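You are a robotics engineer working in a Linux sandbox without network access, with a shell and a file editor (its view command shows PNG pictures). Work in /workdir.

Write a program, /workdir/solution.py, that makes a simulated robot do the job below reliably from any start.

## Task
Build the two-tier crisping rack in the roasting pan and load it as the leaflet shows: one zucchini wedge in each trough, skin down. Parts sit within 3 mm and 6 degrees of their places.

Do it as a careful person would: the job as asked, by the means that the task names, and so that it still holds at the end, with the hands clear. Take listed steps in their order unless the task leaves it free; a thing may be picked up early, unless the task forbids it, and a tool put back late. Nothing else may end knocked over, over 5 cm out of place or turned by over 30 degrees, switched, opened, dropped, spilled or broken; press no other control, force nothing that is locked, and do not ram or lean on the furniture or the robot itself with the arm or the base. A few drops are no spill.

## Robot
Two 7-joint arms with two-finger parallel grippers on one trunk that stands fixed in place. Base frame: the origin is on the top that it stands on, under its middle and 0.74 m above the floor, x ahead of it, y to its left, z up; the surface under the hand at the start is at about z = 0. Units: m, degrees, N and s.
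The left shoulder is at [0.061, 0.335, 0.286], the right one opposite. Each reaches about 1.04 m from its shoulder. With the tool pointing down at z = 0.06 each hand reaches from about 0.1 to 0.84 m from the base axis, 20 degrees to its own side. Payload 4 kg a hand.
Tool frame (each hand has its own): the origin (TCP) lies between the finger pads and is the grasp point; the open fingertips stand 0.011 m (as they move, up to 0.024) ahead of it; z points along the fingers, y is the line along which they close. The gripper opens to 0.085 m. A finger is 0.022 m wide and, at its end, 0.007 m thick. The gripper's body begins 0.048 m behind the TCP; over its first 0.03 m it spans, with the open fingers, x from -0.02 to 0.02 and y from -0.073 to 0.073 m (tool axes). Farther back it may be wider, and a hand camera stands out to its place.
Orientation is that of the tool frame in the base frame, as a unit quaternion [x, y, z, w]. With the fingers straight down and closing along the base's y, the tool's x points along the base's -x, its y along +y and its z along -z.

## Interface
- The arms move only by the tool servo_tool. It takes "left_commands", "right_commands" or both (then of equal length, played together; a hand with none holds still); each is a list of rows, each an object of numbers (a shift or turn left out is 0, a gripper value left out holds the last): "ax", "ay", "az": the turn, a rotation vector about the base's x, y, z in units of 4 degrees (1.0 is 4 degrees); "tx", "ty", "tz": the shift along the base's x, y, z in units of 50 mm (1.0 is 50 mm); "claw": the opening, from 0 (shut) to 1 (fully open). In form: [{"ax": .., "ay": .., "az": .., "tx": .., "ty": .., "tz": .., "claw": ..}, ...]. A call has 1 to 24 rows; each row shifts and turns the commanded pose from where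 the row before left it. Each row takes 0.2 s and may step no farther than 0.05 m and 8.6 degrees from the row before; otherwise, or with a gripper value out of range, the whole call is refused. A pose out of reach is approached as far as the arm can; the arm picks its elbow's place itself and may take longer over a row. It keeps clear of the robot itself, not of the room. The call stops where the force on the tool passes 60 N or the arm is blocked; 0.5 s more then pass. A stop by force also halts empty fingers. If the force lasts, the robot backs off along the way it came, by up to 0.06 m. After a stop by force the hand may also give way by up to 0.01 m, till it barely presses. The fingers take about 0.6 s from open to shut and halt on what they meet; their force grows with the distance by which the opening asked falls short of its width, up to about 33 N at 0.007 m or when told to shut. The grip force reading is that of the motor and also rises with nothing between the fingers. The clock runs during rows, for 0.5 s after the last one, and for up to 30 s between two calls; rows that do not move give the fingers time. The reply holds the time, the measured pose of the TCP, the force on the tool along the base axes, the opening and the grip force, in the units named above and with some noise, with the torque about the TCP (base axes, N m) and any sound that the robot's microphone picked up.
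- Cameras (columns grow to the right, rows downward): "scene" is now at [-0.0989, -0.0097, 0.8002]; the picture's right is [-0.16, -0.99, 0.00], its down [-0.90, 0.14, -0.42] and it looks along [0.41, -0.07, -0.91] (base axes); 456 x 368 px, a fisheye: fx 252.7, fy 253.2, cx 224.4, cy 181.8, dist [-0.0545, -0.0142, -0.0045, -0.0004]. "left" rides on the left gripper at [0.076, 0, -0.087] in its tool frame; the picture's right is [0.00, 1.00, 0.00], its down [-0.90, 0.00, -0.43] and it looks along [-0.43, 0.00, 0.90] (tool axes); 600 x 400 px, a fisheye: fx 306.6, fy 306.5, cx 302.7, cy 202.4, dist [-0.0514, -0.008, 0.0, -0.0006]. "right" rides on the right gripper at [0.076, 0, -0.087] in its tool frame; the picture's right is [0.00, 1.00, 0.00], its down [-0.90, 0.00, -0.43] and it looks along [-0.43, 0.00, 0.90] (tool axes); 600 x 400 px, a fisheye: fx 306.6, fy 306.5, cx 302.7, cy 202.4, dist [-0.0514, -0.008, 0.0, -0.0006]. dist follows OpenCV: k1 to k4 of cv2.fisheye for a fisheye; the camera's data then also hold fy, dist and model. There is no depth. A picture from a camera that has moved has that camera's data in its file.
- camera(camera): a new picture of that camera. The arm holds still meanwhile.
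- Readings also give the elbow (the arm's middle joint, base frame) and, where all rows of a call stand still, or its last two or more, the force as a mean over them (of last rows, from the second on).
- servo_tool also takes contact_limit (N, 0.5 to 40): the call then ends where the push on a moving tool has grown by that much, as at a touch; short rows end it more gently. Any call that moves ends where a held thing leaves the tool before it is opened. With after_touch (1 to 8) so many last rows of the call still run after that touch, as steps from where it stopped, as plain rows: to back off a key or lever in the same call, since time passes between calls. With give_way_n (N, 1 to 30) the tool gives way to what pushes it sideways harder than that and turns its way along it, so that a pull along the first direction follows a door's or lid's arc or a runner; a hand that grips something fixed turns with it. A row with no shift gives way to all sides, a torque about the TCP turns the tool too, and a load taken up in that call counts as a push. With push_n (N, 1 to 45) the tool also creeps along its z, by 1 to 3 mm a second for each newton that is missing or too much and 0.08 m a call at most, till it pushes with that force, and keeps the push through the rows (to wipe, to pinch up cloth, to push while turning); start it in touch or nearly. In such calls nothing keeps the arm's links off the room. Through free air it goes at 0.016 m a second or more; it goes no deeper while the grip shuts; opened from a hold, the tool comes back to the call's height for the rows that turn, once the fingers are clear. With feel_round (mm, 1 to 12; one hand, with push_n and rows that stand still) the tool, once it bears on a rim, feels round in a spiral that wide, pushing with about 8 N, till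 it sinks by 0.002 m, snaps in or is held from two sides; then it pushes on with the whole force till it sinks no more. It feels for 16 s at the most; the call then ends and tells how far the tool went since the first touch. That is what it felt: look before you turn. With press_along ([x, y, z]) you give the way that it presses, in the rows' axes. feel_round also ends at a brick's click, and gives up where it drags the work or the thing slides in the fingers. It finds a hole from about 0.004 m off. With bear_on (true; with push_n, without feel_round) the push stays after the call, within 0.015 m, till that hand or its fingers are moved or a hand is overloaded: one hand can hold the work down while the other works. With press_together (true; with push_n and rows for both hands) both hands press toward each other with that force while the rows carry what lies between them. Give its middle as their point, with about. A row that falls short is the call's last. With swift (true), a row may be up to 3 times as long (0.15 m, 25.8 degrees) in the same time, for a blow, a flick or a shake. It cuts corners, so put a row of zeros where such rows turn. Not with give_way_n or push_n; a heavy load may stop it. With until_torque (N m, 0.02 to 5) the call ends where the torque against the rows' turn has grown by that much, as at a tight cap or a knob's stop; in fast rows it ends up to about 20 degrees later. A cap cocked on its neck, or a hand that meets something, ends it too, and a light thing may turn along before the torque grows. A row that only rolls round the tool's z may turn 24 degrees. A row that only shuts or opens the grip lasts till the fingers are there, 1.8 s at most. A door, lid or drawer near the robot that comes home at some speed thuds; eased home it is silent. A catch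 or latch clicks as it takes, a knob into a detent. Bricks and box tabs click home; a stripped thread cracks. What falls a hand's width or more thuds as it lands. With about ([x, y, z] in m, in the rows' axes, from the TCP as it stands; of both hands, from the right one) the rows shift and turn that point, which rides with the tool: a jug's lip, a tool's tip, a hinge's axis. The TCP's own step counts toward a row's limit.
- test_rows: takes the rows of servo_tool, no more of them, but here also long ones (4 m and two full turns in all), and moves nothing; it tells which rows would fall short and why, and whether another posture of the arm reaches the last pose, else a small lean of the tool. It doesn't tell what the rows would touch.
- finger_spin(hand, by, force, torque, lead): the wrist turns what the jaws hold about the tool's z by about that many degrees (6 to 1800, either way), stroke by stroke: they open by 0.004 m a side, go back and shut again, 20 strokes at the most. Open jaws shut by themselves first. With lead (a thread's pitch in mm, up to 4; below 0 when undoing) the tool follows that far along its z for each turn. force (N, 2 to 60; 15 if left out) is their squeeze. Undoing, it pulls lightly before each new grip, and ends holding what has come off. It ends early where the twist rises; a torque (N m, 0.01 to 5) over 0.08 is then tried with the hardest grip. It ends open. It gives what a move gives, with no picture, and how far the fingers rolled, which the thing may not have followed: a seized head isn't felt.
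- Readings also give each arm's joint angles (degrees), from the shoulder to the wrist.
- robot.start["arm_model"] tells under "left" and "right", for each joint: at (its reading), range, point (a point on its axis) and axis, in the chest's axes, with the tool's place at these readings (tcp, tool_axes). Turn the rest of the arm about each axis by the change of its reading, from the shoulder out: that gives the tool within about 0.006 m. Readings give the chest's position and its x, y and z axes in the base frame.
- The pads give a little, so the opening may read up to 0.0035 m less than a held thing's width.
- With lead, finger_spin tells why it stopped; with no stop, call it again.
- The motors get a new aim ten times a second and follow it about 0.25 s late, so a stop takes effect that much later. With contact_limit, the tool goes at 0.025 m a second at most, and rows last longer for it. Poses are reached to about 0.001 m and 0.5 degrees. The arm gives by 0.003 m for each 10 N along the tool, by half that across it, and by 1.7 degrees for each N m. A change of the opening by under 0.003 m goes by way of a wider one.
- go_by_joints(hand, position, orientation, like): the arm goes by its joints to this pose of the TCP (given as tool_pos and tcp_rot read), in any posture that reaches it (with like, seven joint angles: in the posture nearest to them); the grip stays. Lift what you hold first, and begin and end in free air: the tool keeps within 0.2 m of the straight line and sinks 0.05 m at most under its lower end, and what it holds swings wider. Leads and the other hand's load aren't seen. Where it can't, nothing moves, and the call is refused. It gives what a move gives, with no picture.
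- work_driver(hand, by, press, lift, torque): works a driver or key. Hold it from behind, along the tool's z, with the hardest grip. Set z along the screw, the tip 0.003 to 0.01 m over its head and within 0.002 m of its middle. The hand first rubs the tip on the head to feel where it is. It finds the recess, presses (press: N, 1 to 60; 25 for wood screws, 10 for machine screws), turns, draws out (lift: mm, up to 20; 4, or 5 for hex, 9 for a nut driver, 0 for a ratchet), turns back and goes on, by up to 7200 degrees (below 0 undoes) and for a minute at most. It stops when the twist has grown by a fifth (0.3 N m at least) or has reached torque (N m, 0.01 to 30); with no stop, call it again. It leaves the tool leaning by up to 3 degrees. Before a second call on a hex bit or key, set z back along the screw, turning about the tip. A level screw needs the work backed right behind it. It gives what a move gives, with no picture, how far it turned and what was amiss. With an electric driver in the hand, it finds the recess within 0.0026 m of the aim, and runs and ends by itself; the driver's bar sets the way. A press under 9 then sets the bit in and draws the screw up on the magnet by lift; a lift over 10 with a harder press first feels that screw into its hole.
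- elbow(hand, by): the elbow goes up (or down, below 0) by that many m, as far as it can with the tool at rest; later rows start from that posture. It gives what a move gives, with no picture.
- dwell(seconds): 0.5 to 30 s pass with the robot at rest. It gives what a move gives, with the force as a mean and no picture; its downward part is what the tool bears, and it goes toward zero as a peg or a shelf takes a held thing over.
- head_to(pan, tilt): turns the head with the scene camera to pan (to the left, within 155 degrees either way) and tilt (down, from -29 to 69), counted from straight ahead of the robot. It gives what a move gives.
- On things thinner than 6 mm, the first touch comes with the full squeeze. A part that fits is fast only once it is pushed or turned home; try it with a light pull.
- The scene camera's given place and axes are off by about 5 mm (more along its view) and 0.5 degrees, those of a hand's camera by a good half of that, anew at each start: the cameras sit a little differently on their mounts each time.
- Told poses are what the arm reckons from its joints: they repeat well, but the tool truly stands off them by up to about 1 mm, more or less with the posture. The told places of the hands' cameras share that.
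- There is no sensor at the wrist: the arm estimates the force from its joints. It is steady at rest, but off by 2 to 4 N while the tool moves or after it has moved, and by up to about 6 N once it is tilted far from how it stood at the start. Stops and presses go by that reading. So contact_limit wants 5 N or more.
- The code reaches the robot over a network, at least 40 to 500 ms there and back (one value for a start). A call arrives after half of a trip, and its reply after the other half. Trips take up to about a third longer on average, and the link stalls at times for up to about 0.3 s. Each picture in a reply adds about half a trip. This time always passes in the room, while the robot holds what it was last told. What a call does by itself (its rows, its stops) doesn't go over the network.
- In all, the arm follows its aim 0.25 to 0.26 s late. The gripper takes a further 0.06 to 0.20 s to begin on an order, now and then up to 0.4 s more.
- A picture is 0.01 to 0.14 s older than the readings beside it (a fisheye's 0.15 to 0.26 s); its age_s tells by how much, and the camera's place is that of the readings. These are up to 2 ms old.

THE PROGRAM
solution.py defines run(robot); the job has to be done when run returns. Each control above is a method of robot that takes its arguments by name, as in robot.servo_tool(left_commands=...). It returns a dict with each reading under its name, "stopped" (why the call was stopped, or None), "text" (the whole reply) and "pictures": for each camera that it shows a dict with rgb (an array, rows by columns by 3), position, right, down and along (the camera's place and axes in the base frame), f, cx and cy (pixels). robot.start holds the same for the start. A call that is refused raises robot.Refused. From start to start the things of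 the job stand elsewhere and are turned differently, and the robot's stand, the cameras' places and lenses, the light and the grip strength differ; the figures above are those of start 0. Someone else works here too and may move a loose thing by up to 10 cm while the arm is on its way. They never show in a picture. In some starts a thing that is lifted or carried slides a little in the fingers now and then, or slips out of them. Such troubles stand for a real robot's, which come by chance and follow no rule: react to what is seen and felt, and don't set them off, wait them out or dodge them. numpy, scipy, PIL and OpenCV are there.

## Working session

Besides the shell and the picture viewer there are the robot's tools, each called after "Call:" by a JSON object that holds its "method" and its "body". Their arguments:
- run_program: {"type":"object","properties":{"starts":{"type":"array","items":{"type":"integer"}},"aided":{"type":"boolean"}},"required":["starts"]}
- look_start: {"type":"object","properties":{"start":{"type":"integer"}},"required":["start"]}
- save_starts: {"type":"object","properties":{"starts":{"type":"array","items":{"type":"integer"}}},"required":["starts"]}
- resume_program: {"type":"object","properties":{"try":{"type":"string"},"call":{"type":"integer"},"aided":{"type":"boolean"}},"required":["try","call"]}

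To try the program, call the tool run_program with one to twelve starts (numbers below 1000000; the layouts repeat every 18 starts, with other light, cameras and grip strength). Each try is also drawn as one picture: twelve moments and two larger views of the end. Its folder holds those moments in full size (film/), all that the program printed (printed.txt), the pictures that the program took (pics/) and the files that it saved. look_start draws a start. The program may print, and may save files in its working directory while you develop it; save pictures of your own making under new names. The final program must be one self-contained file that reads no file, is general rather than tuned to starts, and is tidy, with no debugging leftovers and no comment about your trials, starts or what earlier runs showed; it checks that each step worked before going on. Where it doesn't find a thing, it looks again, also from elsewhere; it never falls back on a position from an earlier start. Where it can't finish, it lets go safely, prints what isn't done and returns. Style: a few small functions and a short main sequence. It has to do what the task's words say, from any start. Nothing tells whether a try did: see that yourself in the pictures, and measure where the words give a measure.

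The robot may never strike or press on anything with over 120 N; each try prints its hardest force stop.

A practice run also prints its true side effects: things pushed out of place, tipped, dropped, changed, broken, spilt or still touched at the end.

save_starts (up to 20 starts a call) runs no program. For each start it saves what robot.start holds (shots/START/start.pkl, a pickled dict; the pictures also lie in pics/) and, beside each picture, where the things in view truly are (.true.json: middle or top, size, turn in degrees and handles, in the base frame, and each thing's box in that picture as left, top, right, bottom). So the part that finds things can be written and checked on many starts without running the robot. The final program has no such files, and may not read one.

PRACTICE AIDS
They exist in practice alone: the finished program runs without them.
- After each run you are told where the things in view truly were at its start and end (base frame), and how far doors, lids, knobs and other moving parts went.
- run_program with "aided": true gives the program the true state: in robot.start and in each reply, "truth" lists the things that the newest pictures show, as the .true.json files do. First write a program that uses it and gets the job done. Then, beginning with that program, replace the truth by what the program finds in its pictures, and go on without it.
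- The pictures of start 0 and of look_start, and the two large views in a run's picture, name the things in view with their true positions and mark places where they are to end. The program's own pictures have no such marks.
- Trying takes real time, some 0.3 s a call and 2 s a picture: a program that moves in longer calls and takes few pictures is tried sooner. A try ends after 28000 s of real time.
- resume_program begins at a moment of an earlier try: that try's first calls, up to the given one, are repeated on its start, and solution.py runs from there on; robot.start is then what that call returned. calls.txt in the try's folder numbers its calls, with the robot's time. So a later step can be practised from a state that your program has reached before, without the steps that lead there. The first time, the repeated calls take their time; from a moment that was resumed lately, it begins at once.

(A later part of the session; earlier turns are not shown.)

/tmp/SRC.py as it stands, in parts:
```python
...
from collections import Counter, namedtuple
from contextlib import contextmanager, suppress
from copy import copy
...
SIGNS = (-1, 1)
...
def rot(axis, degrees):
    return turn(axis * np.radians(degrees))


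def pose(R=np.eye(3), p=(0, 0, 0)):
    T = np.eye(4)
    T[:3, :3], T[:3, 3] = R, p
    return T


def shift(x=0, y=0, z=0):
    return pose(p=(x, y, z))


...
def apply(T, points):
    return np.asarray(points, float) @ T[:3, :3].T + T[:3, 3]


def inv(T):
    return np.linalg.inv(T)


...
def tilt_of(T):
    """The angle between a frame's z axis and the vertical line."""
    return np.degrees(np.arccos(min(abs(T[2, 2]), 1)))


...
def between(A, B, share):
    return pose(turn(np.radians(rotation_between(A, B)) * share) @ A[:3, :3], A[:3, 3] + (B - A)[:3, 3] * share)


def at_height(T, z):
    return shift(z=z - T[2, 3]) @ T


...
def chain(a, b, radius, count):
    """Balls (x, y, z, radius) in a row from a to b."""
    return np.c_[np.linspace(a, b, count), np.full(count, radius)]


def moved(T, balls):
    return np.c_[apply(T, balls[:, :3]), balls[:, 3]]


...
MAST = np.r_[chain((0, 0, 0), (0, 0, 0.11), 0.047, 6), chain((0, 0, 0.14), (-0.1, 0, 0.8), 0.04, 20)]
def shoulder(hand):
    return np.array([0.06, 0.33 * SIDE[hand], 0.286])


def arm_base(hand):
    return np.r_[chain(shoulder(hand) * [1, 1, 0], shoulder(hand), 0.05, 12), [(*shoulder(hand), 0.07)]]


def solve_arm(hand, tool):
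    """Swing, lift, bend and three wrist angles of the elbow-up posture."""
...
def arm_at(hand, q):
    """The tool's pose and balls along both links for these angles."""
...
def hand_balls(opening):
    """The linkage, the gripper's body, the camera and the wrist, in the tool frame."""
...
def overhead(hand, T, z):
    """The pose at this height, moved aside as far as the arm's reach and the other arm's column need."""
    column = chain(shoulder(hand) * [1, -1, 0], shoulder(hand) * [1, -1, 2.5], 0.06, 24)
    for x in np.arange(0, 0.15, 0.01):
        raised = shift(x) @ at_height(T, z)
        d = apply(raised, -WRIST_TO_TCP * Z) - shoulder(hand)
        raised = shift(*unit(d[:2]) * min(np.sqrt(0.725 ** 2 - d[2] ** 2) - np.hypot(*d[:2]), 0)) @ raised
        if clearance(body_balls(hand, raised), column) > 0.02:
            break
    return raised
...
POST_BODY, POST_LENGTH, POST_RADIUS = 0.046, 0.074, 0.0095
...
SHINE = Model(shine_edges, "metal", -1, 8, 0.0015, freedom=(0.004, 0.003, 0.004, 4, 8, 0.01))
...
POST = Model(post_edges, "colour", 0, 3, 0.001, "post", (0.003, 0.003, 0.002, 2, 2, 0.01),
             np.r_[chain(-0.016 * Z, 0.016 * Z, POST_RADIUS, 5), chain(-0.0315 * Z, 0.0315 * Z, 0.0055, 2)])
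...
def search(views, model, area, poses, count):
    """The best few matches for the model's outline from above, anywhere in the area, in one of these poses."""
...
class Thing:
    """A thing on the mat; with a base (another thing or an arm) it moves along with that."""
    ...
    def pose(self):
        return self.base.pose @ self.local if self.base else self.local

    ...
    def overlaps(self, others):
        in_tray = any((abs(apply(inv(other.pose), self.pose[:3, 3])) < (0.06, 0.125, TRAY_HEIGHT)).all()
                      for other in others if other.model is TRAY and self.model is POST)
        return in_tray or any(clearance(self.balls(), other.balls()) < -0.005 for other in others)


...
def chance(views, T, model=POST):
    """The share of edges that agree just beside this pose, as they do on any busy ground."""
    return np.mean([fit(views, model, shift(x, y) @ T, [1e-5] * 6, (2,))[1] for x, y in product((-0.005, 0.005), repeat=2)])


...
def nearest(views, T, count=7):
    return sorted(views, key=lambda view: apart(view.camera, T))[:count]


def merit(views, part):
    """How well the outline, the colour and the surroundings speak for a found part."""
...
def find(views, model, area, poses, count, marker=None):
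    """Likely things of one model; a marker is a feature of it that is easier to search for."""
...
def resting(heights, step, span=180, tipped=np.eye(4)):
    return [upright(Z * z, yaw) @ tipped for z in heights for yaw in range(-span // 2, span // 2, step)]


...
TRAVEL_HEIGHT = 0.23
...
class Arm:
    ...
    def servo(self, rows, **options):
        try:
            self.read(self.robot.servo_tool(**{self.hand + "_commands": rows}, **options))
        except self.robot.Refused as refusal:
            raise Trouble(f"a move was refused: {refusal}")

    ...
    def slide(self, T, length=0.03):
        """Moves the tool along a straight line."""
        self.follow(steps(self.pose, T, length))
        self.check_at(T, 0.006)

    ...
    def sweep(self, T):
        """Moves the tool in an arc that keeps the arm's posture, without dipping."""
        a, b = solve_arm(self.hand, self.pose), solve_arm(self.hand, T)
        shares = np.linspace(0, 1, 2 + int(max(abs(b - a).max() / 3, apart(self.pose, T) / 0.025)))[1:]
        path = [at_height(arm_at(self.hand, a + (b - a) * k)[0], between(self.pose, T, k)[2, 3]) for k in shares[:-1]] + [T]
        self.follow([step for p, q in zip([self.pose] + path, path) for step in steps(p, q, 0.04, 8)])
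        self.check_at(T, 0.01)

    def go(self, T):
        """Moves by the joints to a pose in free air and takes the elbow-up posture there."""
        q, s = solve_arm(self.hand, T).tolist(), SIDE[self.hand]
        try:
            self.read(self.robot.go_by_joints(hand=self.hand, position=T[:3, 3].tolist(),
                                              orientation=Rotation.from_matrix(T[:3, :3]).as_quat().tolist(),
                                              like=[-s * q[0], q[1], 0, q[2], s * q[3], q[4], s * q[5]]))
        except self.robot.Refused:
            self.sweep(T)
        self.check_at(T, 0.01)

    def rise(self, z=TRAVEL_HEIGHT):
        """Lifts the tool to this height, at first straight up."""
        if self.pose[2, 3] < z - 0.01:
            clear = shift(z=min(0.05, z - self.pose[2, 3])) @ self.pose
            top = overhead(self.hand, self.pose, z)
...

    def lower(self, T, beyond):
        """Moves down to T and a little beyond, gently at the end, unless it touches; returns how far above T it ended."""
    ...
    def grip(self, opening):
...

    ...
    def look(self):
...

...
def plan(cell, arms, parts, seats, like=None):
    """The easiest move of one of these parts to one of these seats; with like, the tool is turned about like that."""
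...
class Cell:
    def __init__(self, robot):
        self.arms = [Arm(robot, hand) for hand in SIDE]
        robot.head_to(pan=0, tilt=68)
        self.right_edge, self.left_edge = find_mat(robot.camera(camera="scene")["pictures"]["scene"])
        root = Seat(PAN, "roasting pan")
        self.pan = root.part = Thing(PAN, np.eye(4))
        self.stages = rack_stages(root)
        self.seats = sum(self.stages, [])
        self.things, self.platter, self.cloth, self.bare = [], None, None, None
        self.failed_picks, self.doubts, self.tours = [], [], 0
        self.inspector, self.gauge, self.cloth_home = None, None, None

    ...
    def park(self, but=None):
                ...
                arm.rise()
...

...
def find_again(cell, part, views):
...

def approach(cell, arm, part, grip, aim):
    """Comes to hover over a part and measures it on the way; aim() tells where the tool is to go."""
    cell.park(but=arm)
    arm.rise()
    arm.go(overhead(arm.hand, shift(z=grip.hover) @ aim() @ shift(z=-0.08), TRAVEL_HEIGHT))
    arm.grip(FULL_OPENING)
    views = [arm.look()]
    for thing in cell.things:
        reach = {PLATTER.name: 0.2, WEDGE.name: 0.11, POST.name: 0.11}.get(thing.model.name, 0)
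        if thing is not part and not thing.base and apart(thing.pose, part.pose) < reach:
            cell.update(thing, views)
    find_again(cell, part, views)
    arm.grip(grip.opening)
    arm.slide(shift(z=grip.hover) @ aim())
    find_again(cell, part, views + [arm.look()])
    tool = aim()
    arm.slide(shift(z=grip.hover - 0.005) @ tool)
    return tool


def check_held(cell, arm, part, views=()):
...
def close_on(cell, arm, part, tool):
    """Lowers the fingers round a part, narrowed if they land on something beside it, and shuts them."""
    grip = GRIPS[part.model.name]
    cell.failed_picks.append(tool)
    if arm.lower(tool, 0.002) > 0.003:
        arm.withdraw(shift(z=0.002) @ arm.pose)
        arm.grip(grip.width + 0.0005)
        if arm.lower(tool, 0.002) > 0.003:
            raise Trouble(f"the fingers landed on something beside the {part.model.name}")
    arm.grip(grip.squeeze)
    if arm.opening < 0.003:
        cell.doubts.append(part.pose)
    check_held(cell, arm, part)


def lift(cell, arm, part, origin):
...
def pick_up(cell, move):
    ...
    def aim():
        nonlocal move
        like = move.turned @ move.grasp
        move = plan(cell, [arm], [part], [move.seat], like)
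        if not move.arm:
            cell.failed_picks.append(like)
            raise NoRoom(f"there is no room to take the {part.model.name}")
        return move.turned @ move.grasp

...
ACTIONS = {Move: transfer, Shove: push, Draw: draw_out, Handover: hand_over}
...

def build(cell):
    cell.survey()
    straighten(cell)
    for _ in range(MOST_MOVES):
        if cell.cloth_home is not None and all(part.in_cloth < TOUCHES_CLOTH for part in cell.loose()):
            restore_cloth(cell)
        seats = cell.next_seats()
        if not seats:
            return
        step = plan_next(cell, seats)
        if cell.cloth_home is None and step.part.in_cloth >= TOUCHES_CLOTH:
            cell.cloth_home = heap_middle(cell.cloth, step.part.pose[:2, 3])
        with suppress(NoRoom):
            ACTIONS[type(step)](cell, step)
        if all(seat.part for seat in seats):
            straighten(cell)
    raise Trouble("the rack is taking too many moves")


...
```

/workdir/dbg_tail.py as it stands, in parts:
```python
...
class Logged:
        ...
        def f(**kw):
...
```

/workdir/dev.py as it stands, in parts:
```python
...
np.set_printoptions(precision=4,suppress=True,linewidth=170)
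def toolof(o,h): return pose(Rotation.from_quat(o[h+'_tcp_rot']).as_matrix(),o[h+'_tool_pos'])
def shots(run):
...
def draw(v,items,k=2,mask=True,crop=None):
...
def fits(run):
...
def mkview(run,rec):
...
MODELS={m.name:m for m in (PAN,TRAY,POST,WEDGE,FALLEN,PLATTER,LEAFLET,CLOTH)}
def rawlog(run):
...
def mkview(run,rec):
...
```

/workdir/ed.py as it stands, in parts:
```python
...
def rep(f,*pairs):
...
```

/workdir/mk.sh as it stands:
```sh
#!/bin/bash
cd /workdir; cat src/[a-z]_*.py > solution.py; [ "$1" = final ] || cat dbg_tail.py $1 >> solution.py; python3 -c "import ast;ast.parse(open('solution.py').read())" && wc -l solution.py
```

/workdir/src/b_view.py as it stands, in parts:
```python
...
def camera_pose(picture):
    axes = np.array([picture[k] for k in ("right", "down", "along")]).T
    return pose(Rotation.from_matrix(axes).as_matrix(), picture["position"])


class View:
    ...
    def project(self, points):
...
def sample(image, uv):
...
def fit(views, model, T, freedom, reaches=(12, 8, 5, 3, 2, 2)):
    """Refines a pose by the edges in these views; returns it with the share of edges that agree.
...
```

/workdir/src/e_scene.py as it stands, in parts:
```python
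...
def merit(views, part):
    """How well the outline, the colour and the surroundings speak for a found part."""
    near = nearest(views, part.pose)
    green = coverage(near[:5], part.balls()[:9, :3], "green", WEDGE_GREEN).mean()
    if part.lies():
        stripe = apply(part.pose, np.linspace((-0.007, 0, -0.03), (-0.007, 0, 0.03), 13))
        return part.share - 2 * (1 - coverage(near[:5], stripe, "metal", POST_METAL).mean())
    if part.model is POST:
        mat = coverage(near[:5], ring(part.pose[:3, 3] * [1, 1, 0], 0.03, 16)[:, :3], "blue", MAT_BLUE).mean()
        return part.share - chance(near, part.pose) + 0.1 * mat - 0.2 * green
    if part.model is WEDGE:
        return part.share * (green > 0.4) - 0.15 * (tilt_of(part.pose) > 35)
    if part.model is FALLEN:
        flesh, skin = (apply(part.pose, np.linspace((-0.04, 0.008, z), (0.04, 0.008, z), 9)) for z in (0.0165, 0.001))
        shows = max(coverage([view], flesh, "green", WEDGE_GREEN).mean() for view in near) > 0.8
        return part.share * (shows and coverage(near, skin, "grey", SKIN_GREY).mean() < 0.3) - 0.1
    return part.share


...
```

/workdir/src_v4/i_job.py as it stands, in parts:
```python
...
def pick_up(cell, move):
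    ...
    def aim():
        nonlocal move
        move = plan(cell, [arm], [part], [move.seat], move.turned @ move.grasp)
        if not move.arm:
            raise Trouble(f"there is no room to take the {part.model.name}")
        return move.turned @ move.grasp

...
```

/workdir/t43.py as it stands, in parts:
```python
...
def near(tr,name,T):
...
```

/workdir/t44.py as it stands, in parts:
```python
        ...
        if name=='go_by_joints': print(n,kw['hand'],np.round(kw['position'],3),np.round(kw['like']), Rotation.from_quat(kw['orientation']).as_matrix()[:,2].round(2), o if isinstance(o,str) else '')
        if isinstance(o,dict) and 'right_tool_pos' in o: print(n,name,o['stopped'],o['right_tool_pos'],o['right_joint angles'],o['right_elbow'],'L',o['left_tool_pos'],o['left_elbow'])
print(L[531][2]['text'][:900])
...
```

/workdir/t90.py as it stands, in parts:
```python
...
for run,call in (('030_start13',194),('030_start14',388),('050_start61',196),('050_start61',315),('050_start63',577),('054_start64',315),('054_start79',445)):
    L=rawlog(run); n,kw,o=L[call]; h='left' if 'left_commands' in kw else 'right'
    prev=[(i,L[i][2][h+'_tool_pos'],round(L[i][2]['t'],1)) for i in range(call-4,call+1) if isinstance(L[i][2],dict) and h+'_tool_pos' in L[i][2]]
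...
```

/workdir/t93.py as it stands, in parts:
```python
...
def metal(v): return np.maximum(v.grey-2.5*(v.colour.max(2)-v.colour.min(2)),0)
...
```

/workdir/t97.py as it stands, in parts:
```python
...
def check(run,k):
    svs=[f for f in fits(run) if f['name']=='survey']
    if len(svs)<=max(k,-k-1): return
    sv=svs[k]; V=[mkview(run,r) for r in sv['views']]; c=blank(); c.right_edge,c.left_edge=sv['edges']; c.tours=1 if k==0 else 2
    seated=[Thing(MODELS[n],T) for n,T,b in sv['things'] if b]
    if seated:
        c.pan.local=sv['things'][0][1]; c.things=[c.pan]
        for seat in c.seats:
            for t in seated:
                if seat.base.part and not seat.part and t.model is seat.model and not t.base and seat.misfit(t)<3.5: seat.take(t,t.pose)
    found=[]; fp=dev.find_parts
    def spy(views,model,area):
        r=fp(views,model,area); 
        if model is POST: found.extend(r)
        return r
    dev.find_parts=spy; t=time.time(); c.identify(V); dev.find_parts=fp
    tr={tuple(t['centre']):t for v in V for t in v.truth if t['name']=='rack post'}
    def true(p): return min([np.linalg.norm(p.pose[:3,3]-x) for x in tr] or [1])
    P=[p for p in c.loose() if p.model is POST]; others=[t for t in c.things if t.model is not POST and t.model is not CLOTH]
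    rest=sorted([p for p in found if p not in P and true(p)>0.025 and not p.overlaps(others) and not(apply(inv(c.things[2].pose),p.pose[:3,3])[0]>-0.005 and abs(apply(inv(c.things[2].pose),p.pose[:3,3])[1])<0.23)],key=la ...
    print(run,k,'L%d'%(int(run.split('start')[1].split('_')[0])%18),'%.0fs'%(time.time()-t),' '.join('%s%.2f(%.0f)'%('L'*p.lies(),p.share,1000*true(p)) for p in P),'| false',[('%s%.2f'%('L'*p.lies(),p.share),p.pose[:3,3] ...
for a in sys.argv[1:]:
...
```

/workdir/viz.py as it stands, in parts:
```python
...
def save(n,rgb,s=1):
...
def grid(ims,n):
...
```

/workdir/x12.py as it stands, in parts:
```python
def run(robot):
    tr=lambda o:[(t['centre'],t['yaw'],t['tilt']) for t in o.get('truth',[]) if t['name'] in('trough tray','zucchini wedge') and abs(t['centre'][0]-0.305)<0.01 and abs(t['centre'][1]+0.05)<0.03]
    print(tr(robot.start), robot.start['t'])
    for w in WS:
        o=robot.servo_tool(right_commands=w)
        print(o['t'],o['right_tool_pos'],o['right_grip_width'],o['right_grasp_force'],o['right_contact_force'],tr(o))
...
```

```bash
cd /workdir && sed -i "s/'L'\*p.lies()/'L'*int(p.lies())/g" t97.py; (python3 t97.py 055_start79:-1 054_start79:1 054_start79:0 013_start3 013_start4 013_start5 013_start6 054_start54 054_start55 054_start56 > /tmp/a.txt &  python3 t97.py 054_start64 054_start68 050_start63 050_start65 050_start69 030_start8 030_start12 030_start13 039_start16 039_start17 > /tmp/b.txt; wait); cat /tmp/a.txt /tmp/b.txt
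```

```text
055_start79 -1 L7 17s L0.50(4) L0.46(56) L0.30(263) L0.30(34) | false [('L0.23', [0.24, 0.02, 0.05]), ('0.19', [0.22, -0.46, 0.04])]
054_start79 1 L7 17s L0.70(3) | false [('L0.44', [0.24, 0.07, 0.05]), ('L0.38', [0.24, -0.01, 0.05])]
054_start79 0 L7 16s 0.45(2) 0.43(4) 0.41(2) L0.32(554) | false [('L0.28', [0.21, 0.35, 0.01]), ('0.19', [0.07, 0.01, 0.05])]
013_start3 0 L3 16s L0.91(1) 0.71(2) 0.53(2) 0.50(1) | false [('L0.34', [0.22, 0.3, 0.02]), ('L0.32', [0.22, 0.35, 0.01])]
013_start4 0 L4 16s 0.61(2) 0.59(2) 0.52(1) 0.48(2) | false [('0.16', [0.23, -0.25, 0.04]), ('0.15', [0.06, -0.02, 0.04])]
013_start5 0 L5 14s 0.63(0) 0.58(3) 0.52(2) 0.50(2) | false [('L0.33', [0.4, 0.24, 0.01]), ('0.18', [0.35, -0.61, 0.04])]
013_start6 0 L6 15s 0.62(3) 0.57(3) 0.53(3) 0.49(3) | false [('L0.43', [0.26, -0.37, 0.03]), ('0.18', [0.06, 0.03, 0.05])]
054_start54 0 L0 16s 0.73(1) 0.64(1) 0.59(1) 0.37(3) | false [('0.14', [0.06, 0.03, 0.05]), ('0.13', [0.04, 0.04, 0.05])]
054_start55 0 L1 15s 0.66(1) 0.65(1) 0.61(0) 0.60(1) | false [('0.30', [0.04, -0.04, 0.05]), ('L0.22', [0.32, 0.24, 0.01])]
054_start56 0 L2 20s 0.65(0) 0.65(1) 0.57(1) 0.47(0) | false [('L0.38', [0.22, -0.01, 0.02]), ('L0.22', [0.24, 0.07, 0.01])]
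054_start64 0 L10 15s 0.62(1) 0.55(1) 0.49(2) 0.48(2) | false [('L0.40', [0.28, -0.02, 0.03]), ('L0.40', [0.4, -0.14, 0.03])]
054_start68 0 L14 15s 0.62(1) 0.61(1) 0.60(1) L0.52(99) | false [('L0.39', [0.38, 0.46, 0.04]), ('L0.36', [0.25, 0.42, 0.01])]
050_start63 0 L9 15s 0.57(0) 0.51(3) 0.48(0) L0.45(256) | false [('L0.35', [0.25, 0.33, 0.05]), ('L0.35', [0.26, 0.32, 0.05])]
050_start65 0 L11 16s 0.58(3) 0.50(2) L0.42(186) 0.40(3) | false [('L0.15', [0.38, 0.58, 0.01]), ('0.14', [0.22, -0.33, 0.03])]
050_start69 0 L15 16s 0.67(1) 0.65(1) 0.60(1) 0.58(1) | false [('L0.33', [0.37, 0.06, 0.04]), ('L0.32', [0.37, 0.08, 0.04])]
030_start8 0 L8 15s 0.68(1) 0.62(1) 0.62(2) 0.54(0) | false [('0.18', [0.22, -0.25, 0.04]), ('0.18', [0.26, -0.32, 0.04])]
030_start12 0 L12 15s 0.67(2) 0.58(2) 0.52(1) 0.49(2) | false [('L0.37', [0.42, 0.36, 0.05]), ('L0.29', [0.43, 0.36, 0.05])]
030_start13 0 L13 16s 0.72(0) 0.67(1) 0.65(2) 0.52(3) | false [('L0.47', [0.27, -0.31, 0.03]), ('0.40', [0.03, -0.04, 0.05])]
039_start16 0 L16 14s 0.62(2) 0.56(1) 0.50(2) 0.48(1) | false [('0.16', [0.05, 0.01, 0.04]), ('0.15', [0.05, 0.03, 0.04])]
039_start17 0 L17 18s 0.62(1) 0.60(1) 0.48(1) 0.42(1) | false [('L0.27', [0.21, 0.19, 0.03]), ('L0.17', [0.37, 0.06, 0.0])]
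```

```bash
cd /workdir && cat > e15.py <<'E'
from ed import *
rep('e',"""        return part.share - 2 * (1 - coverage""","""        return 0.5 * part.share - (1 - coverage""")
E
python3 e15.py; (cat xdrop.py; echo "SEED, KINDS, FINISH = 11, [POST]*4, False") > x20.py; ./mk.sh x20.py
```

```text
1878 solution.py
```

Call:
{"method": "resume_program", "body": {"try": "054_start79", "call": 342, "aided": true}}

```text
start 79: the program ran to its end; ended at 716 s after 157 calls; force stops 0; side effects: none; picture: runs/056_start79/film.png
truly, at the start (base frame, m): roasting pan middle [0.294, 0.073, 0.012], turned -87.0 degrees; trough tray middle [0.28, -0.25, 0.036], turned -90.0 degrees; zucchini wedge middle [0.372, 0.515, 0.015], turned 98.0 degrees; zucchini wedge middle [0.117, 0.22, 0.015], turned -155.0 degrees; zucchini wedge middle [0.387, 0.396, 0.02], turned -176.0 degrees; zucchini wedge middle [0.223, 0.299, 0.028], turned 131.0 degrees; trough tray middle [0.418, -0.25, 0.036], turned -90.0 degrees; zucchini wedge middle [0.16, 0.415, 0.015], turned 10.0 degrees; zucchini wedge middle [0.26, 0.542, 0.023], turned -167.0 degrees; zucchini wedge middle [0.467, 0.268, 0.015], turned 179.0 degrees; zucchini wedge middle [0.458, 0.141, 0.015], turned 172.0 degrees; rack post middle [0.186, -0.411, 0.037], turned 113.0 degrees; rack post middle [0.144, -0.347, 0.037], turned -144.0 degrees; rack post middle [0.183, -0.104, 0.037], turned 147.0 degrees; rack post middle [0.109, -0.053, 0.037], turned -173.0 degrees; leaflet middle [0.61, 0.075, 0.133], turned -90.0 degrees
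truly, at the end (base frame, m): roasting pan middle [0.294, 0.073, 0.012], turned -87.0 degrees; trough tray middle [0.28, -0.25, 0.036], turned -90.0 degrees; zucchini wedge middle [0.372, 0.515, 0.015], turned 98.0 degrees; zucchini wedge middle [0.296, 0.036, 0.026], turned -87.0 degrees; zucchini wedge middle [0.387, 0.396, 0.02], turned -176.0 degrees; zucchini wedge middle [0.3, -0.015, 0.026], turned 93.0 degrees; trough tray middle [0.294, 0.073, 0.028], turned -87.0 degrees; zucchini wedge middle [0.16, 0.415, 0.015], turned 10.0 degrees; zucchini wedge middle [0.26, 0.542, 0.023], turned -167.0 degrees; zucchini wedge middle [0.293, 0.109, 0.026], turned 92.0 degrees; zucchini wedge middle [0.291, 0.161, 0.026], turned 94.0 degrees; rack post middle [0.186, -0.411, 0.037], turned 113.0 degrees; rack post middle [0.144, -0.347, 0.037], turned -144.0 degrees; rack post middle [0.119, -0.04, 0.01], turned 40.0 degrees; rack post middle [0.079, -0.071, 0.01], turned 121.0 degrees; rack board middle [0.33, -0.25, 0.013], turned -90.0 degrees
```

```bash
cd /workdir; grep -v "fit\|lower\|grip" runs/056*/notes.txt | cut -c1-200
```

```text
 61   571 found ro0.00 pl0.78 le0.72 tr0.70 tr0.60 we0.92 we0.90 we0.86 weS41_0.83 we0.68 we0.58 we0.54 we0.46 po0.47 po0.43 po0.41 po0.34 cl0.00
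 61   571 PICK post left cost 0.1 [0.182, -0.102, 0.036] yaw -60 lean 0 off 0 -> post [-0.048, -0.12]
 77   617 DROP post [0.242, -0.025, 0.184]
 78   618 PICK post left cost 0.3 [0.109, -0.052, 0.033] yaw -60 lean 15 off -4 -> post [-0.048, -0.12]
 82   624 TROUBLE the post is not where it was
 84   626 PICK post left cost 1.1 [0.185, -0.41, 0.035] yaw -90 lean 15 off 4 -> post [0.048, -0.12]
 85   626 REFUSED go_by_joints it found no way there; nothing moved
 86   629 TROUBLE the left hand did not get there: it fell short
 88   631 PICK post left cost 1.4 [0.143, -0.345, 0.036] yaw 30 lean 30 off -7 -> post [0.048, -0.12]
 89   631 REFUSED go_by_joints it found no way there; nothing moved
 91   633 REFUSED servo_tool row 1 steps farther than a row can; nothing moved
 91   633 TROUBLE a move was refused: row 1 steps farther than a row can; nothing moved
156   715 found ro1.00 pl0.75 le0.73 tr0.70 we0.58 we0.54 we0.46 we0.68 tr0.63 we0.94 we0.93 weS38_0.86 we0.82 po0.42 po0.38 poL0.24 poL0.23 cl0.00
```

```bash
cd /workdir && cat > t98.py <<'E'
from dev import *
L=rawlog(sys.argv[1])
for i in range(int(sys.argv[2]),int(sys.argv[3])):
    n,kw,o=L[i]; h=kw.get('hand') or ('left' if 'left_commands' in kw else 'right' if 'right_commands' in kw else None)
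    k={a:(np.round(b,3).tolist() if a in('position','orientation','like') else len(b) if 'commands' in a else b) for a,b in kw.items()}
    if isinstance(o,dict) and h: print(i,n,k,'->',o[h+'_tool_pos'],o[h+'_joint angles'],'mine',solve_arm(h,toolof(o,h)).round().tolist(),o['stopped'],'|',o['text'].split('head pan')[-1][20:250].replace('\n',' '))
    else: print(i,n,k,o if isinstance(o,str) else '')
E
python3 t98.py 056 74 97
```

```text
74 servo_tool {'left_commands': 2} -> [0.1831, -0.1036, 0.0468] [73.1, 39.4, -1.3, 104.8, 1.4, 35.9, -15.3] mine [-74.0, 39.0, 105.0, 0.0, 36.0, -14.0] None | 
75 servo_tool {'left_commands': 8} -> [0.183, -0.1038, 0.1833] [72.4, 26.4, -2.4, 96.4, 1.3, 57.3, -15.3] mine [-74.0, 26.0, 96.0, 0.0, 57.0, -14.0] None | 
76 servo_tool {'left_commands': 8} -> [0.2238, -0.0545, 0.183] [62.2, 22.9, -5.9, 102.5, 2.4, 54.9, 6.0] mine [-67.0, 23.0, 103.0, -0.0, 55.0, 9.0] None | 
77 servo_tool {'left_commands': 3} -> [0.242, -0.0252, 0.1836] [56.8, 20.5, -7.6, 106.3, 3.2, 53.1, 17.8] mine [-63.0, 20.0, 106.0, -0.0, 53.0, 21.0] None | heard: thud
78 servo_tool {'left_commands': 5} -> [0.2426, -0.0256, 0.2298] [56.4, 17.1, -8.1, 101.4, 2.6, 61.3, 18.2] mine [-63.0, 17.0, 102.0, -0.0, 61.0, 21.0] None | 
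79 go_by_joints {'hand': 'left', 'position': [0.12, -0.072, 0.23], 'orientation': [0.859, -0.496, -0.113, -0.065], 'like': [78.011, 27.752, 0.0, 86.569, -4.661, 80.007, -16.625]} -> [0.12, -0.0728, 0.2298] [76.6, 27.8, -2.2, 86.5, -3.5, 79.9, -17.6] mine [-78.0, 28.0, 87.0, -4.0, 80.0, -17.0] None | 
80 servo_tool {'left_commands': 2} -> [0.12, -0.0728, 0.2297] [76.6, 27.8, -2.2, 86.5, -3.5, 79.9, -17.6] mine [-78.0, 28.0, 87.0, -4.0, 80.0, -17.0] None | 
81 dwell {'seconds': 0.5} 
82 camera {'camera': 'left'} 
83 servo_tool {'left_commands': 2} -> [0.12, -0.0728, 0.2297] [76.6, 27.8, -2.2, 86.5, -3.5, 79.9, -17.6] mine [-78.0, 28.0, 87.0, -4.0, 80.0, -17.0] None | 
84 servo_tool {'right_commands': 2} -> [0.2697, -0.4583, 0.3298] [-29.5, -8.6, 1.8, 110.1, 0.4, 78.4, 31.3] mine [-31.0, -9.0, 110.0, -0.0, 78.0, -31.0] None | 
85 go_by_joints {'hand': 'left', 'position': [0.215, -0.387, 0.23], 'orientation': [-0.701, 0.701, -0.092, -0.092], 'like': [76.291, 54.137, 0.0, 36.513, -3.644, 74.788, 14.216]} it found no way there; nothing moved
86 servo_tool {'left_commands': 17} -> [0.1712, -0.253, 0.2302] [75.0, 41.9, -4.2, 59.3, -1.3, 77.9, -2.1] mine [-77.0, 42.0, 60.0, -4.0, 78.0, -1.0] None | 
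87 servo_tool {'left_commands': 2} -> [0.1712, -0.2528, 0.2304] [75.0, 41.8, -4.2, 59.4, -1.3, 77.8, -2.1] mine [-77.0, 42.0, 60.0, -4.0, 78.0, -1.0] None | 
88 servo_tool {'right_commands': 2} -> [0.2697, -0.4584, 0.3298] [-29.5, -8.6, 1.8, 110.1, 0.4, 78.4, 31.3] mine [-31.0, -9.0, 110.0, -0.0, 78.0, -31.0] None | 
89 go_by_joints {'hand': 'left', 'position': [0.182, -0.323, 0.23], 'orientation': [0.933, 0.25, -0.25, 0.067], 'like': [66.042, 49.764, 0.0, 51.199, -30.616, 77.504, -89.672]} it found no way there; nothing moved
90 servo_tool {'left_commands': 24} -> [0.1712, -0.2527, 0.2303] [75.0, 41.8, -4.2, 59.4, -1.3, 77.8, -2.1] mine [-77.0, 42.0, 60.0, -4.0, 78.0, -1.0] None | 
91 servo_tool {'left_commands': 6} row 1 steps farther than a row can; nothing moved
92 servo_tool {'left_commands': 2} -> [0.1712, -0.2527, 0.2303] [75.0, 41.8, -4.2, 59.4, -1.3, 77.8, -2.1] mine [-77.0, 42.0, 60.0, -4.0, 78.0, -1.0] None | 
93 servo_tool {'right_commands': 2} -> [0.2697, -0.4584, 0.3298] [-29.5, -8.6, 1.8, 110.1, 0.4, 78.4, 31.3] mine [-31.0, -9.0, 110.0, -0.0, 78.0, -31.0] None | 
94 servo_tool {'left_commands': 2} -> [0.1712, -0.2528, 0.2303] [75.0, 41.8, -4.2, 59.4, -1.3, 77.8, -2.1] mine [-77.0, 42.0, 60.0, -4.0, 78.0, -1.0] None | 
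95 go_by_joints {'hand': 'left', 'position': [0.26, 0.588, 0.25], 'orientation': [0.707, -0.707, 0.0, 0.0], 'like': [-52.217, 6.467, 0.0, 110.93, 0.0, 62.604, 142.217]} -> [0.2597, 0.5879, 0.2502] [-47.4, 6.5, 5.6, 110.8, -0.6, 63.1, 143.1] mine [52.0, 7.0, 111.0, 0.0, 63.0, 142.0] None | 
96 dwell {'seconds': 0.5} 
```

```bash
cd /workdir && cat > t99.py <<'E'
from dev import *
def parts(h,T):
    links=arm_at(h,solve_arm(h,T))[1]; return dict(hand=moved(T,hand_balls(0.085)),upper=links[:8],fore=links[8:],base=arm_base(h))
def gaps(o):
    A,B=parts('left',toolof(o,'left')),parts('right',toolof(o,'right'))
    return sorted((round(float((cdist(a[:,:3],b[:,:3])-a[:,3,None]-b[:,3]).min()),3),m,n) for m,a in A.items() for n,b in B.items())
L=rawlog('056'); print(gaps(L[86][2])[:4],L[86][2]['left_elbow'],L[86][2]['right_elbow']); print(L[86][2]['text'][-300:])
for d in sorted(glob.glob('runs/03[089]*')+glob.glob('runs/05[0456]*')+glob.glob('runs/013*')):
    r=d.split('/')[1]; L=rawlog(r); G=[(gaps(o)[0],i,n) for i,(n,kw,o) in enumerate(L) if n in('go_by_joints','servo_tool') and isinstance(o,dict) and i>12 and abs(o['left_tool_pos'][1]-o['right_tool_pos'][1])<0.45]
    print(r,min(G) if G else None,[i for i,(n,kw,o) in enumerate(L) if isinstance(o,str)][:8])
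E
python3 t99.py
```

```text
[(-0.004, 'hand', 'base'), (0.02, 'hand', 'upper'), (0.07, 'fore', 'upper'), (0.07, 'hand', 'hand')] [0.138, 0.06, 0.599] [0.003, -0.304, 0.702]
ce: 0.1
right_joint angles: [-29.5, -8.6, 1.8, 110.1, 0.4, 78.4, 31.3]
right_elbow: [0.003, -0.304, 0.702]
left joints allow a turn about the tool's z of: [50.0, 0.0]
chest position: [-0.0002, 0.0001, 0.2857]
chest axes: [[1.0, 0.0, 0.0], [0.0, 1.0, 0.0], [0.0, 0.0, 1.0]]
head pan, tilt: [0.0, 67.9]
013_start0 ((0.005, 'hand', 'base'), 372, 'servo_tool') []
013_start1 ((0.028, 'hand', 'base'), 252, 'go_by_joints') []
013_start2 ((0.011, 'hand', 'base'), 391, 'servo_tool') []
013_start3 ((0.024, 'hand', 'base'), 322, 'servo_tool') []
013_start4 ((0.013, 'base', 'hand'), 1092, 'servo_tool') [721, 982]
013_start5 ((0.017, 'hand', 'base'), 428, 'go_by_joints') []
013_start6 ((-0.002, 'hand', 'base'), 329, 'go_by_joints') []
013_start7 ((-0.016, 'base', 'hand'), 1206, 'go_by_joints') [395, 529, 655, 765, 971, 1081]
030_start11 ((0.012, 'base', 'hand'), 455, 'go_by_joints') []
030_start12 ((0.026, 'hand', 'base'), 323, 'servo_tool') []
030_start13 ((0.014, 'base', 'hand'), 713, 'servo_tool') []
030_start14 ((0.018, 'hand', 'base'), 539, 'servo_tool') []
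030_start8 ((0.035, 'hand', 'base'), 689, 'go_by_joints') []
030_start9 ((0.015, 'base', 'hand'), 476, 'servo_tool') []
038_start10 ((0.017, 'hand', 'hand'), 377, 'go_by_joints') []
038_start11 ((0.009, 'hand', 'hand'), 789, 'go_by_joints') []
039_start10 ((0.007, 'hand', 'hand'), 606, 'go_by_joints') []
039_start15 ((0.005, 'hand', 'base'), 451, 'servo_tool') []
039_start16 ((0.016, 'base', 'hand'), 545, 'servo_tool') []
039_start17 ((0.012, 'hand', 'base'), 323, 'servo_tool') []
039_start7 ((0.003, 'base', 'hand'), 805, 'servo_tool') []
039_start9 ((0.012, 'base', 'hand'), 540, 'servo_tool') []
050_start61 ((0.059, 'base', 'hand'), 139, 'servo_tool') []
050_start63 ((0.017, 'hand', 'base'), 524, 'go_by_joints') []
050_start65 ((0.047, 'hand', 'base'), 378, 'servo_tool') []
050_start69 ((0.027, 'hand', 'base'), 558, 'servo_tool') []
054_start54 ((0.015, 'hand', 'base'), 366, 'servo_tool') []
054_start55 ((0.018, 'hand', 'base'), 497, 'go_by_joints') []
054_start56 ((0.012, 'hand', 'base'), 348, 'servo_tool') []
054_start64 ((0.021, 'hand', 'hand'), 521, 'go_by_joints') []
054_start68 ((0.015, 'hand', 'base'), 321, 'servo_tool') []
054_start79 ((0.017, 'hand', 'base'), 437, 'servo_tool') []
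055_start79 ((0.018, 'hand', 'base'), 139, 'servo_tool') []
056_start79 ((-0.004, 'hand', 'base'), 86, 'servo_tool') [85, 89, 91]
```

```bash
cd /workdir && cat > e16.py <<'E'
from ed import *
rep('a',"""as far as the arm's reach and the other arm's column need.\"\"\"
    column = chain(shoulder(hand) * [1, -1, 0], shoulder(hand) * [1, -1, 2.5], 0.06, 24)
""","""as far as the arm's reach, the mast and the other arm's column need.\"\"\"
    column = np.r_[MAST - (0, 0, 0, 0.01), chain(shoulder(hand) * [1, -1, 0], shoulder(hand) * [1, -1, 2.5], 0.06, 24)]
""")
rep('f',"""        path = [at_height(arm_at(self.hand, a + (b - a) * k)[0], between(self.pose, T, k)[2, 3]) for k in shares[:-1]] + [T]
""","""        path = [overhead(self.hand, arm_at(self.hand, a + (b - a) * k)[0], between(self.pose, T, k)[2, 3]) for k in shares[:-1]] + [T]
""")
rep('h',"self.failed_picks, self.doubts, self.tours = [], [], 0","self.aimed, self.failed_picks, self.doubts, self.tours = np.eye(4), [], [], 0")
rep('i',"""    cell.park(but=arm)
    arm.rise()
    arm.go(overhead(arm.hand, shift(z=grip.hover) @ aim() @ shift(z=-0.08), TRAVEL_HEIGHT))
""","""    cell.park(but=arm)
    arm.rise()
    cell.aimed = aim()
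    arm.go(overhead(arm.hand, shift(z=grip.hover) @ cell.aimed @ shift(z=-0.08), TRAVEL_HEIGHT))
""","""    arm.slide(shift(z=grip.hover) @ aim())
    find_again(cell, part, views + [arm.look()])
    tool = aim()
    arm.slide(shift(z=grip.hover - 0.005) @ tool)
    return tool
""","""    cell.aimed = aim()
    arm.slide(shift(z=grip.hover) @ cell.aimed)
    find_again(cell, part, views + [arm.look()])
    cell.aimed = aim()
    arm.slide(shift(z=grip.hover - 0.005) @ cell.aimed)
    return cell.aimed
""","""    cell.failed_picks.append(tool)
    if arm.lower(tool, 0.002) > 0.003:
        arm.withdraw""","""    if arm.lower(tool, 0.002) > 0.003:
        arm.withdraw""","""    check_held(cell, arm, part)
    cell.failed_picks.pop()
""","""    check_held(cell, arm, part)
""","""        like = move.turned @ move.grasp
        move = plan(cell, [arm], [part], [move.seat], like)
        if not move.arm:
            cell.failed_picks.append(like)
""","""        move = plan(cell, [arm], [part], [move.seat], move.turned @ move.grasp)
        if not move.arm:
""","""        with suppress(NoRoom):
            ACTIONS[type(step)](cell, step)
""","""        perform(cell, step)
""","""def build(cell):
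""","""def perform(cell, step):
    \"\"\"Carries out a step; the grip of one that fails is shunned from then on.\"\"\"
    try:
        ACTIONS[type(step)](cell, step)
    except Trouble as trouble:
        cell.failed_picks.append(cell.aimed)
        if not isinstance(trouble, NoRoom):
            raise


def build(cell):
""")
rep('a',"from contextlib import contextmanager, suppress","from contextlib import contextmanager")
E
python3 e16.py; cat > t100.py <<'E'
from dev import *
def feats(V,p):
    T=p.pose; near=nearest(V,T); f={}
    def prof(pts_of):
        out=[]
        for v in near[:5]:
            uv=v.project(apply(T,pts_of(apply(inv(T),v.camera[:3,3]))))[None]
            if (sample(v.clear,uv)>0.99).all(): out.append(sample(v.metal,uv)[0])
        return np.array(out) if out else np.zeros((1,1))
    def lane(a,zs,R=POST_RADIUS): return lambda eye:np.array([R*(rot(Z,-np.degrees(np.arctan2(eye[1],-eye[0]))/2-a)@-X)+z*Z for z in zs])
    zs=np.linspace(-0.02,0.02,9)
    c=prof(lane(0,zs)); l,r=prof(lane(25,zs)),prof(lane(-25,zs)); pins=prof(lane(0,(-0.033,-0.029,0.029,0.033),0.0055))
    ends=[np.median(prof(lane(0,s*np.array((0.043,0.048,0.053)),0.0055))) for s in SIGNS]
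    out=[np.median(prof(lambda eye:np.array([(0,s*0.0135,z) for z in zs]))) for s in SIGNS]
    P,ps=fit(near,POST,T,POST.freedom,(3,2,2))
    return 'sh %.2f ch %.2f outl %.2f c %d/%d l %d r %d pins %d ends %d %d sides %d %d n%d'%(p.share,chance(near,T,SHINE),ps-chance(near,P),np.percentile(c,10),np.median(c),np.percentile(l,20),np.percentile(r,20),np.percentile(pins,20),*ends,*out,len(c))
def check(run,k):
    sv=[f for f in fits(run) if f['name']=='survey'][k]; V=[mkview(run,r) for r in sv['views']]
    known=[Thing(MODELS[n],T) for n,T,b in sv['things'] if n not in('post','cloth')]; r,l=sv['edges']; area=[(-0.06,r+0.02),(0.69,l-0.02)]
    tr={tuple(t['centre']):t for v in V for t in v.truth if t['name']=='rack post' and t['tilt']>30}
    F=find(V,POST,area,resting((0.0095,0.02,0.032,0.044),8,tipped=pose(rot(Y,90))),80,SHINE); out=[]
    for p in F:
        x,y,_=apply(inv(known[2].pose),p.pose[:3,3]); d=min([np.linalg.norm(p.pose[:3,3]-x) for x in tr] or [1])
        if d<0.008 or not(x>-0.005 and abs(y)<0.23 or p.overlaps(known) or d<0.04): out.append((d<0.008,merit(V,p),p))
    out.sort(key=lambda o:(-o[0],-o[1])); print(run,k,list(tr))
    for t,m,p in out[:sum(o[0] for o in out)+2]: print('  ','TRUE' if t else '    ','%.2f'%m,p.pose[:3,3].round(3).tolist(),round(tilt_of(p.pose)),feats(V,p),flush=True)
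for a in sys.argv[1:]:
    r,k=(a+':0').split(':')[:2]; check(r,int(k))
E
(python3 t100.py 056:-1 055:-1 054_start79:1 013_start3 013_start6 > /tmp/a.txt &  python3 t100.py 054_start68 050_start63 050_start65 030_start13 054_start64 > /tmp/b.txt; wait); cat /tmp/a.txt /tmp/b.txt
```

```text
054_start68 0 []
        0.26 [0.272, -0.115, 0.03] 81 sh 0.52 ch 0.41 outl 0.07 c 90/118 l 77 r 86 pins 77 ends 113 116 sides 86 81 n3
        0.20 [0.378, 0.457, 0.041] 89 sh 0.39 ch 0.14 outl 0.10 c 68/91 l 53 r 39 pins 84 ends 139 150 sides 3 4 n3
050_start63 0 []
        0.22 [0.122, 0.071, 0.036] 85 sh 0.45 ch 0.15 outl -0.03 c 85/90 l 56 r 93 pins 79 ends 18 86 sides 18 0 n2
        0.18 [0.008, 0.039, 0.044] 85 sh 0.41 ch 0.12 outl -0.04 c 63/78 l 76 r 30 pins 57 ends 36 42 sides 22 22 n3
050_start65 0 []
        0.21 [0.308, -0.066, 0.028] 88 sh 0.46 ch 0.32 outl -0.01 c 74/112 l 61 r 83 pins 84 ends 123 49 sides 99 77 n4
        0.08 [0.376, 0.577, 0.014] 85 sh 0.37 ch 0.12 outl 0.13 c 47/121 l 100 r 90 pins 89 ends 133 67 sides 58 0 n4
030_start13 0 []
        0.24 [0.268, -0.313, 0.028] 88 sh 0.47 ch 0.22 outl 0.05 c 85/108 l 82 r 101 pins 78 ends 76 114 sides 90 82 n4
        0.21 [0.008, 0.04, 0.044] 83 sh 0.52 ch 0.08 outl 0.01 c 64/88 l 76 r 36 pins 45 ends 24 41 sides 17 20 n3
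054_start64 0 []
        0.20 [0.281, -0.017, 0.031] 85 sh 0.40 ch 0.28 outl 0.03 c 88/105 l 66 r 94 pins 87 ends 106 94 sides 89 75 n3
        0.20 [0.4, -0.141, 0.032] 84 sh 0.47 ch 0.36 outl -0.01 c 78/107 l 90 r 86 pins 70 ends 3 93 sides 98 75 n4Traceback (most recent call last):
  File "/workdir/t100.py", line 28, in <module>
    r,k=(a+':0').split(':')[:2]; check(r,int(k))
                                 ~~~~~^^^^^^^^^^
  File "/workdir/t100.py", line 25, in check
    out.sort(key=lambda o:(-o[0],-o[1])); print(run,k,list(tr))
    ~~~~~~~~^^^^^^^^^^^^^^^^^^^^^^^^^^^^
  File "/workdir/t100.py", line 25, in <lambda>
    out.sort(key=lambda o:(-o[0],-o[1])); print(run,k,list(tr))
                           ^^^^^
TypeError: The numpy boolean negative, the `-` operator, is not supported, use the `~` operator or the logical_not function instead.
```

```bash
cd /workdir && sed -i 's/(-o\[0\],-o\[1\])/(-int(o[0]),-o[1])/' t100.py; (python3 t100.py 056:-1 055:-1  > /tmp/a.txt &  python3 t100.py 054_start79:1 013_start3 013_start6 > /tmp/b.txt; wait); cat /tmp/a.txt /tmp/b.txt
```

```text
056 -1 [(0.119, -0.04, 0.01), (0.079, -0.071, 0.01)]
   TRUE 0.23 [0.119, -0.039, 0.008] 88 sh 0.46 ch 0.20 outl 0.01 c 125/156 l 73 r 84 pins 83 ends 22 21 sides 28 19 n4
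        0.21 [0.242, -0.001, 0.037] 73 sh 0.43 ch 0.17 outl 0.04 c 59/82 l 54 r 106 pins 68 ends 68 86 sides 32 54 n3
        0.19 [0.242, 0.024, 0.054] 89 sh 0.43 ch 0.12 outl 0.08 c 62/79 l 53 r 100 pins 71 ends 91 97 sides 39 55 n3
055 -1 [(0.275, 0.12, 0.032), (-0.036, 0.051, 0.01), (-0.068, 0.031, 0.01), (0.258, -0.034, 0.028)]
   TRUE 0.25 [0.255, -0.033, 0.025] 84 sh 0.50 ch 0.13 outl 0.17 c 111/126 l 65 r 87 pins 90 ends 26 37 sides 23 38 n4
   TRUE 0.11 [0.275, 0.121, 0.032] 88 sh 0.33 ch 0.13 outl 0.13 c 125/158 l 59 r 75 pins 96 ends 39 21 sides 43 10 n3
        0.15 [0.366, 0.366, 0.01] 84 sh 0.30 ch 0.04 outl 0.16 c 120/141 l 98 r 133 pins 134 ends 131 164 sides 179 0 n3
        0.12 [0.242, 0.024, 0.053] 88 sh 0.39 ch 0.11 outl 0.06 c 64/84 l 57 r 91 pins 62 ends 104 98 sides 37 49 n3
054_start79 1 [(0.159, -0.319, 0.017)]
   TRUE 0.35 [0.157, -0.319, 0.015] 71 sh 0.73 ch 0.06 outl 0.33 c 72/89 l 78 r 59 pins 56 ends 16 0 sides 18 13 n4
   TRUE 0.35 [0.157, -0.319, 0.015] 71 sh 0.73 ch 0.06 outl 0.32 c 72/88 l 78 r 59 pins 56 ends 16 0 sides 18 13 n4
        0.22 [0.24, 0.074, 0.046] 86 sh 0.44 ch 0.20 outl -0.02 c 72/80 l 79 r 87 pins 77 ends 89 111 sides 28 86 n1
        0.19 [0.244, -0.008, 0.054] 89 sh 0.43 ch 0.13 outl 0.04 c 55/75 l 57 r 102 pins 56 ends 66 100 sides 35 35 n3
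013_start3 0 [(0.147, -0.396, 0.009)]
   TRUE 0.45 [0.146, -0.396, 0.009] 89 sh 0.91 ch 0.16 outl 0.21 c 119/146 l 139 r 97 pins 103 ends 21 18 sides 22 11 n4
   TRUE 0.45 [0.146, -0.396, 0.009] 89 sh 0.90 ch 0.15 outl 0.20 c 119/146 l 139 r 97 pins 103 ends 21 18 sides 22 11 n4
        0.17 [0.219, 0.299, 0.021] 76 sh 0.34 ch 0.20 outl 0.05 c 98/140 l 96 r 89 pins 130 ends 15 191 sides 79 46 n3
        0.16 [0.225, 0.355, 0.007] 79 sh 0.32 ch 0.09 outl 0.16 c 160/181 l 171 r 151 pins 155 ends 183 101 sides 119 173 n4
013_start6 0 []
        0.21 [0.256, -0.365, 0.03] 85 sh 0.48 ch 0.30 outl 0.07 c 97/118 l 99 r 74 pins 86 ends 0 115 sides 88 72 n3
        0.19 [0.006, 0.041, 0.037] 89 sh 0.47 ch 0.06 outl 0.05 c 76/86 l 77 r 45 pins 47 ends 25 21 sides 13 17 n2
```

```bash
cd /workdir && cat > t101.py <<'E'
from dev import *
run='056'; sv=[f for f in fits(run) if f['name']=='survey'][-1]; V=[mkview(run,r) for r in sv['views']]
p=np.array((0.1,-0.055,0.01)); near=[v for v in nearest(V,shift(*p),7) if sample(v.clear,v.project(p[None])[None])[0,0]>0][:3]
F=find(V,POST,[p[:2]-0.08,p[:2]+0.08],resting((0.0095,0.02,0.032,0.044),8,tipped=pose(rot(Y,90))),4,SHINE)
print([(f.pose[:3,3],f.share) for f in F],[s for _,s in search(V,SHINE,[p[:2]-0.08,p[:2]+0.08],resting((0.0095,0.02,0.032,0.044),8,tipped=pose(rot(Y,90))),4)])
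ims=[draw(v,[],k=2,crop=(p,75)) for v in near]
for v in near: v.colour=np.repeat(v.metal[...,None],3,2)
ims+=[draw(v,[(SHINE,f.pose) for f in F[:2]],k=2,crop=(p,75)) for v in near]
save('a',grid(ims,3))
E
python3 t101.py
```

```text
[(array([ 0.119, -0.039,  0.008]), 0.44655612815510143), (array([ 0.0737, -0.0719,  0.0009]), 0.48971705409613525), (array([ 0.112 , -0.0249,  0.0103]), 0.3072375355751861), (array([ 0.1308, -0.0484,  0.0092]), 0.27328081871276577)] [0.6668463945388794, 0.5674092173576355, 0.4929855465888977, 0.46313244104385376]
```

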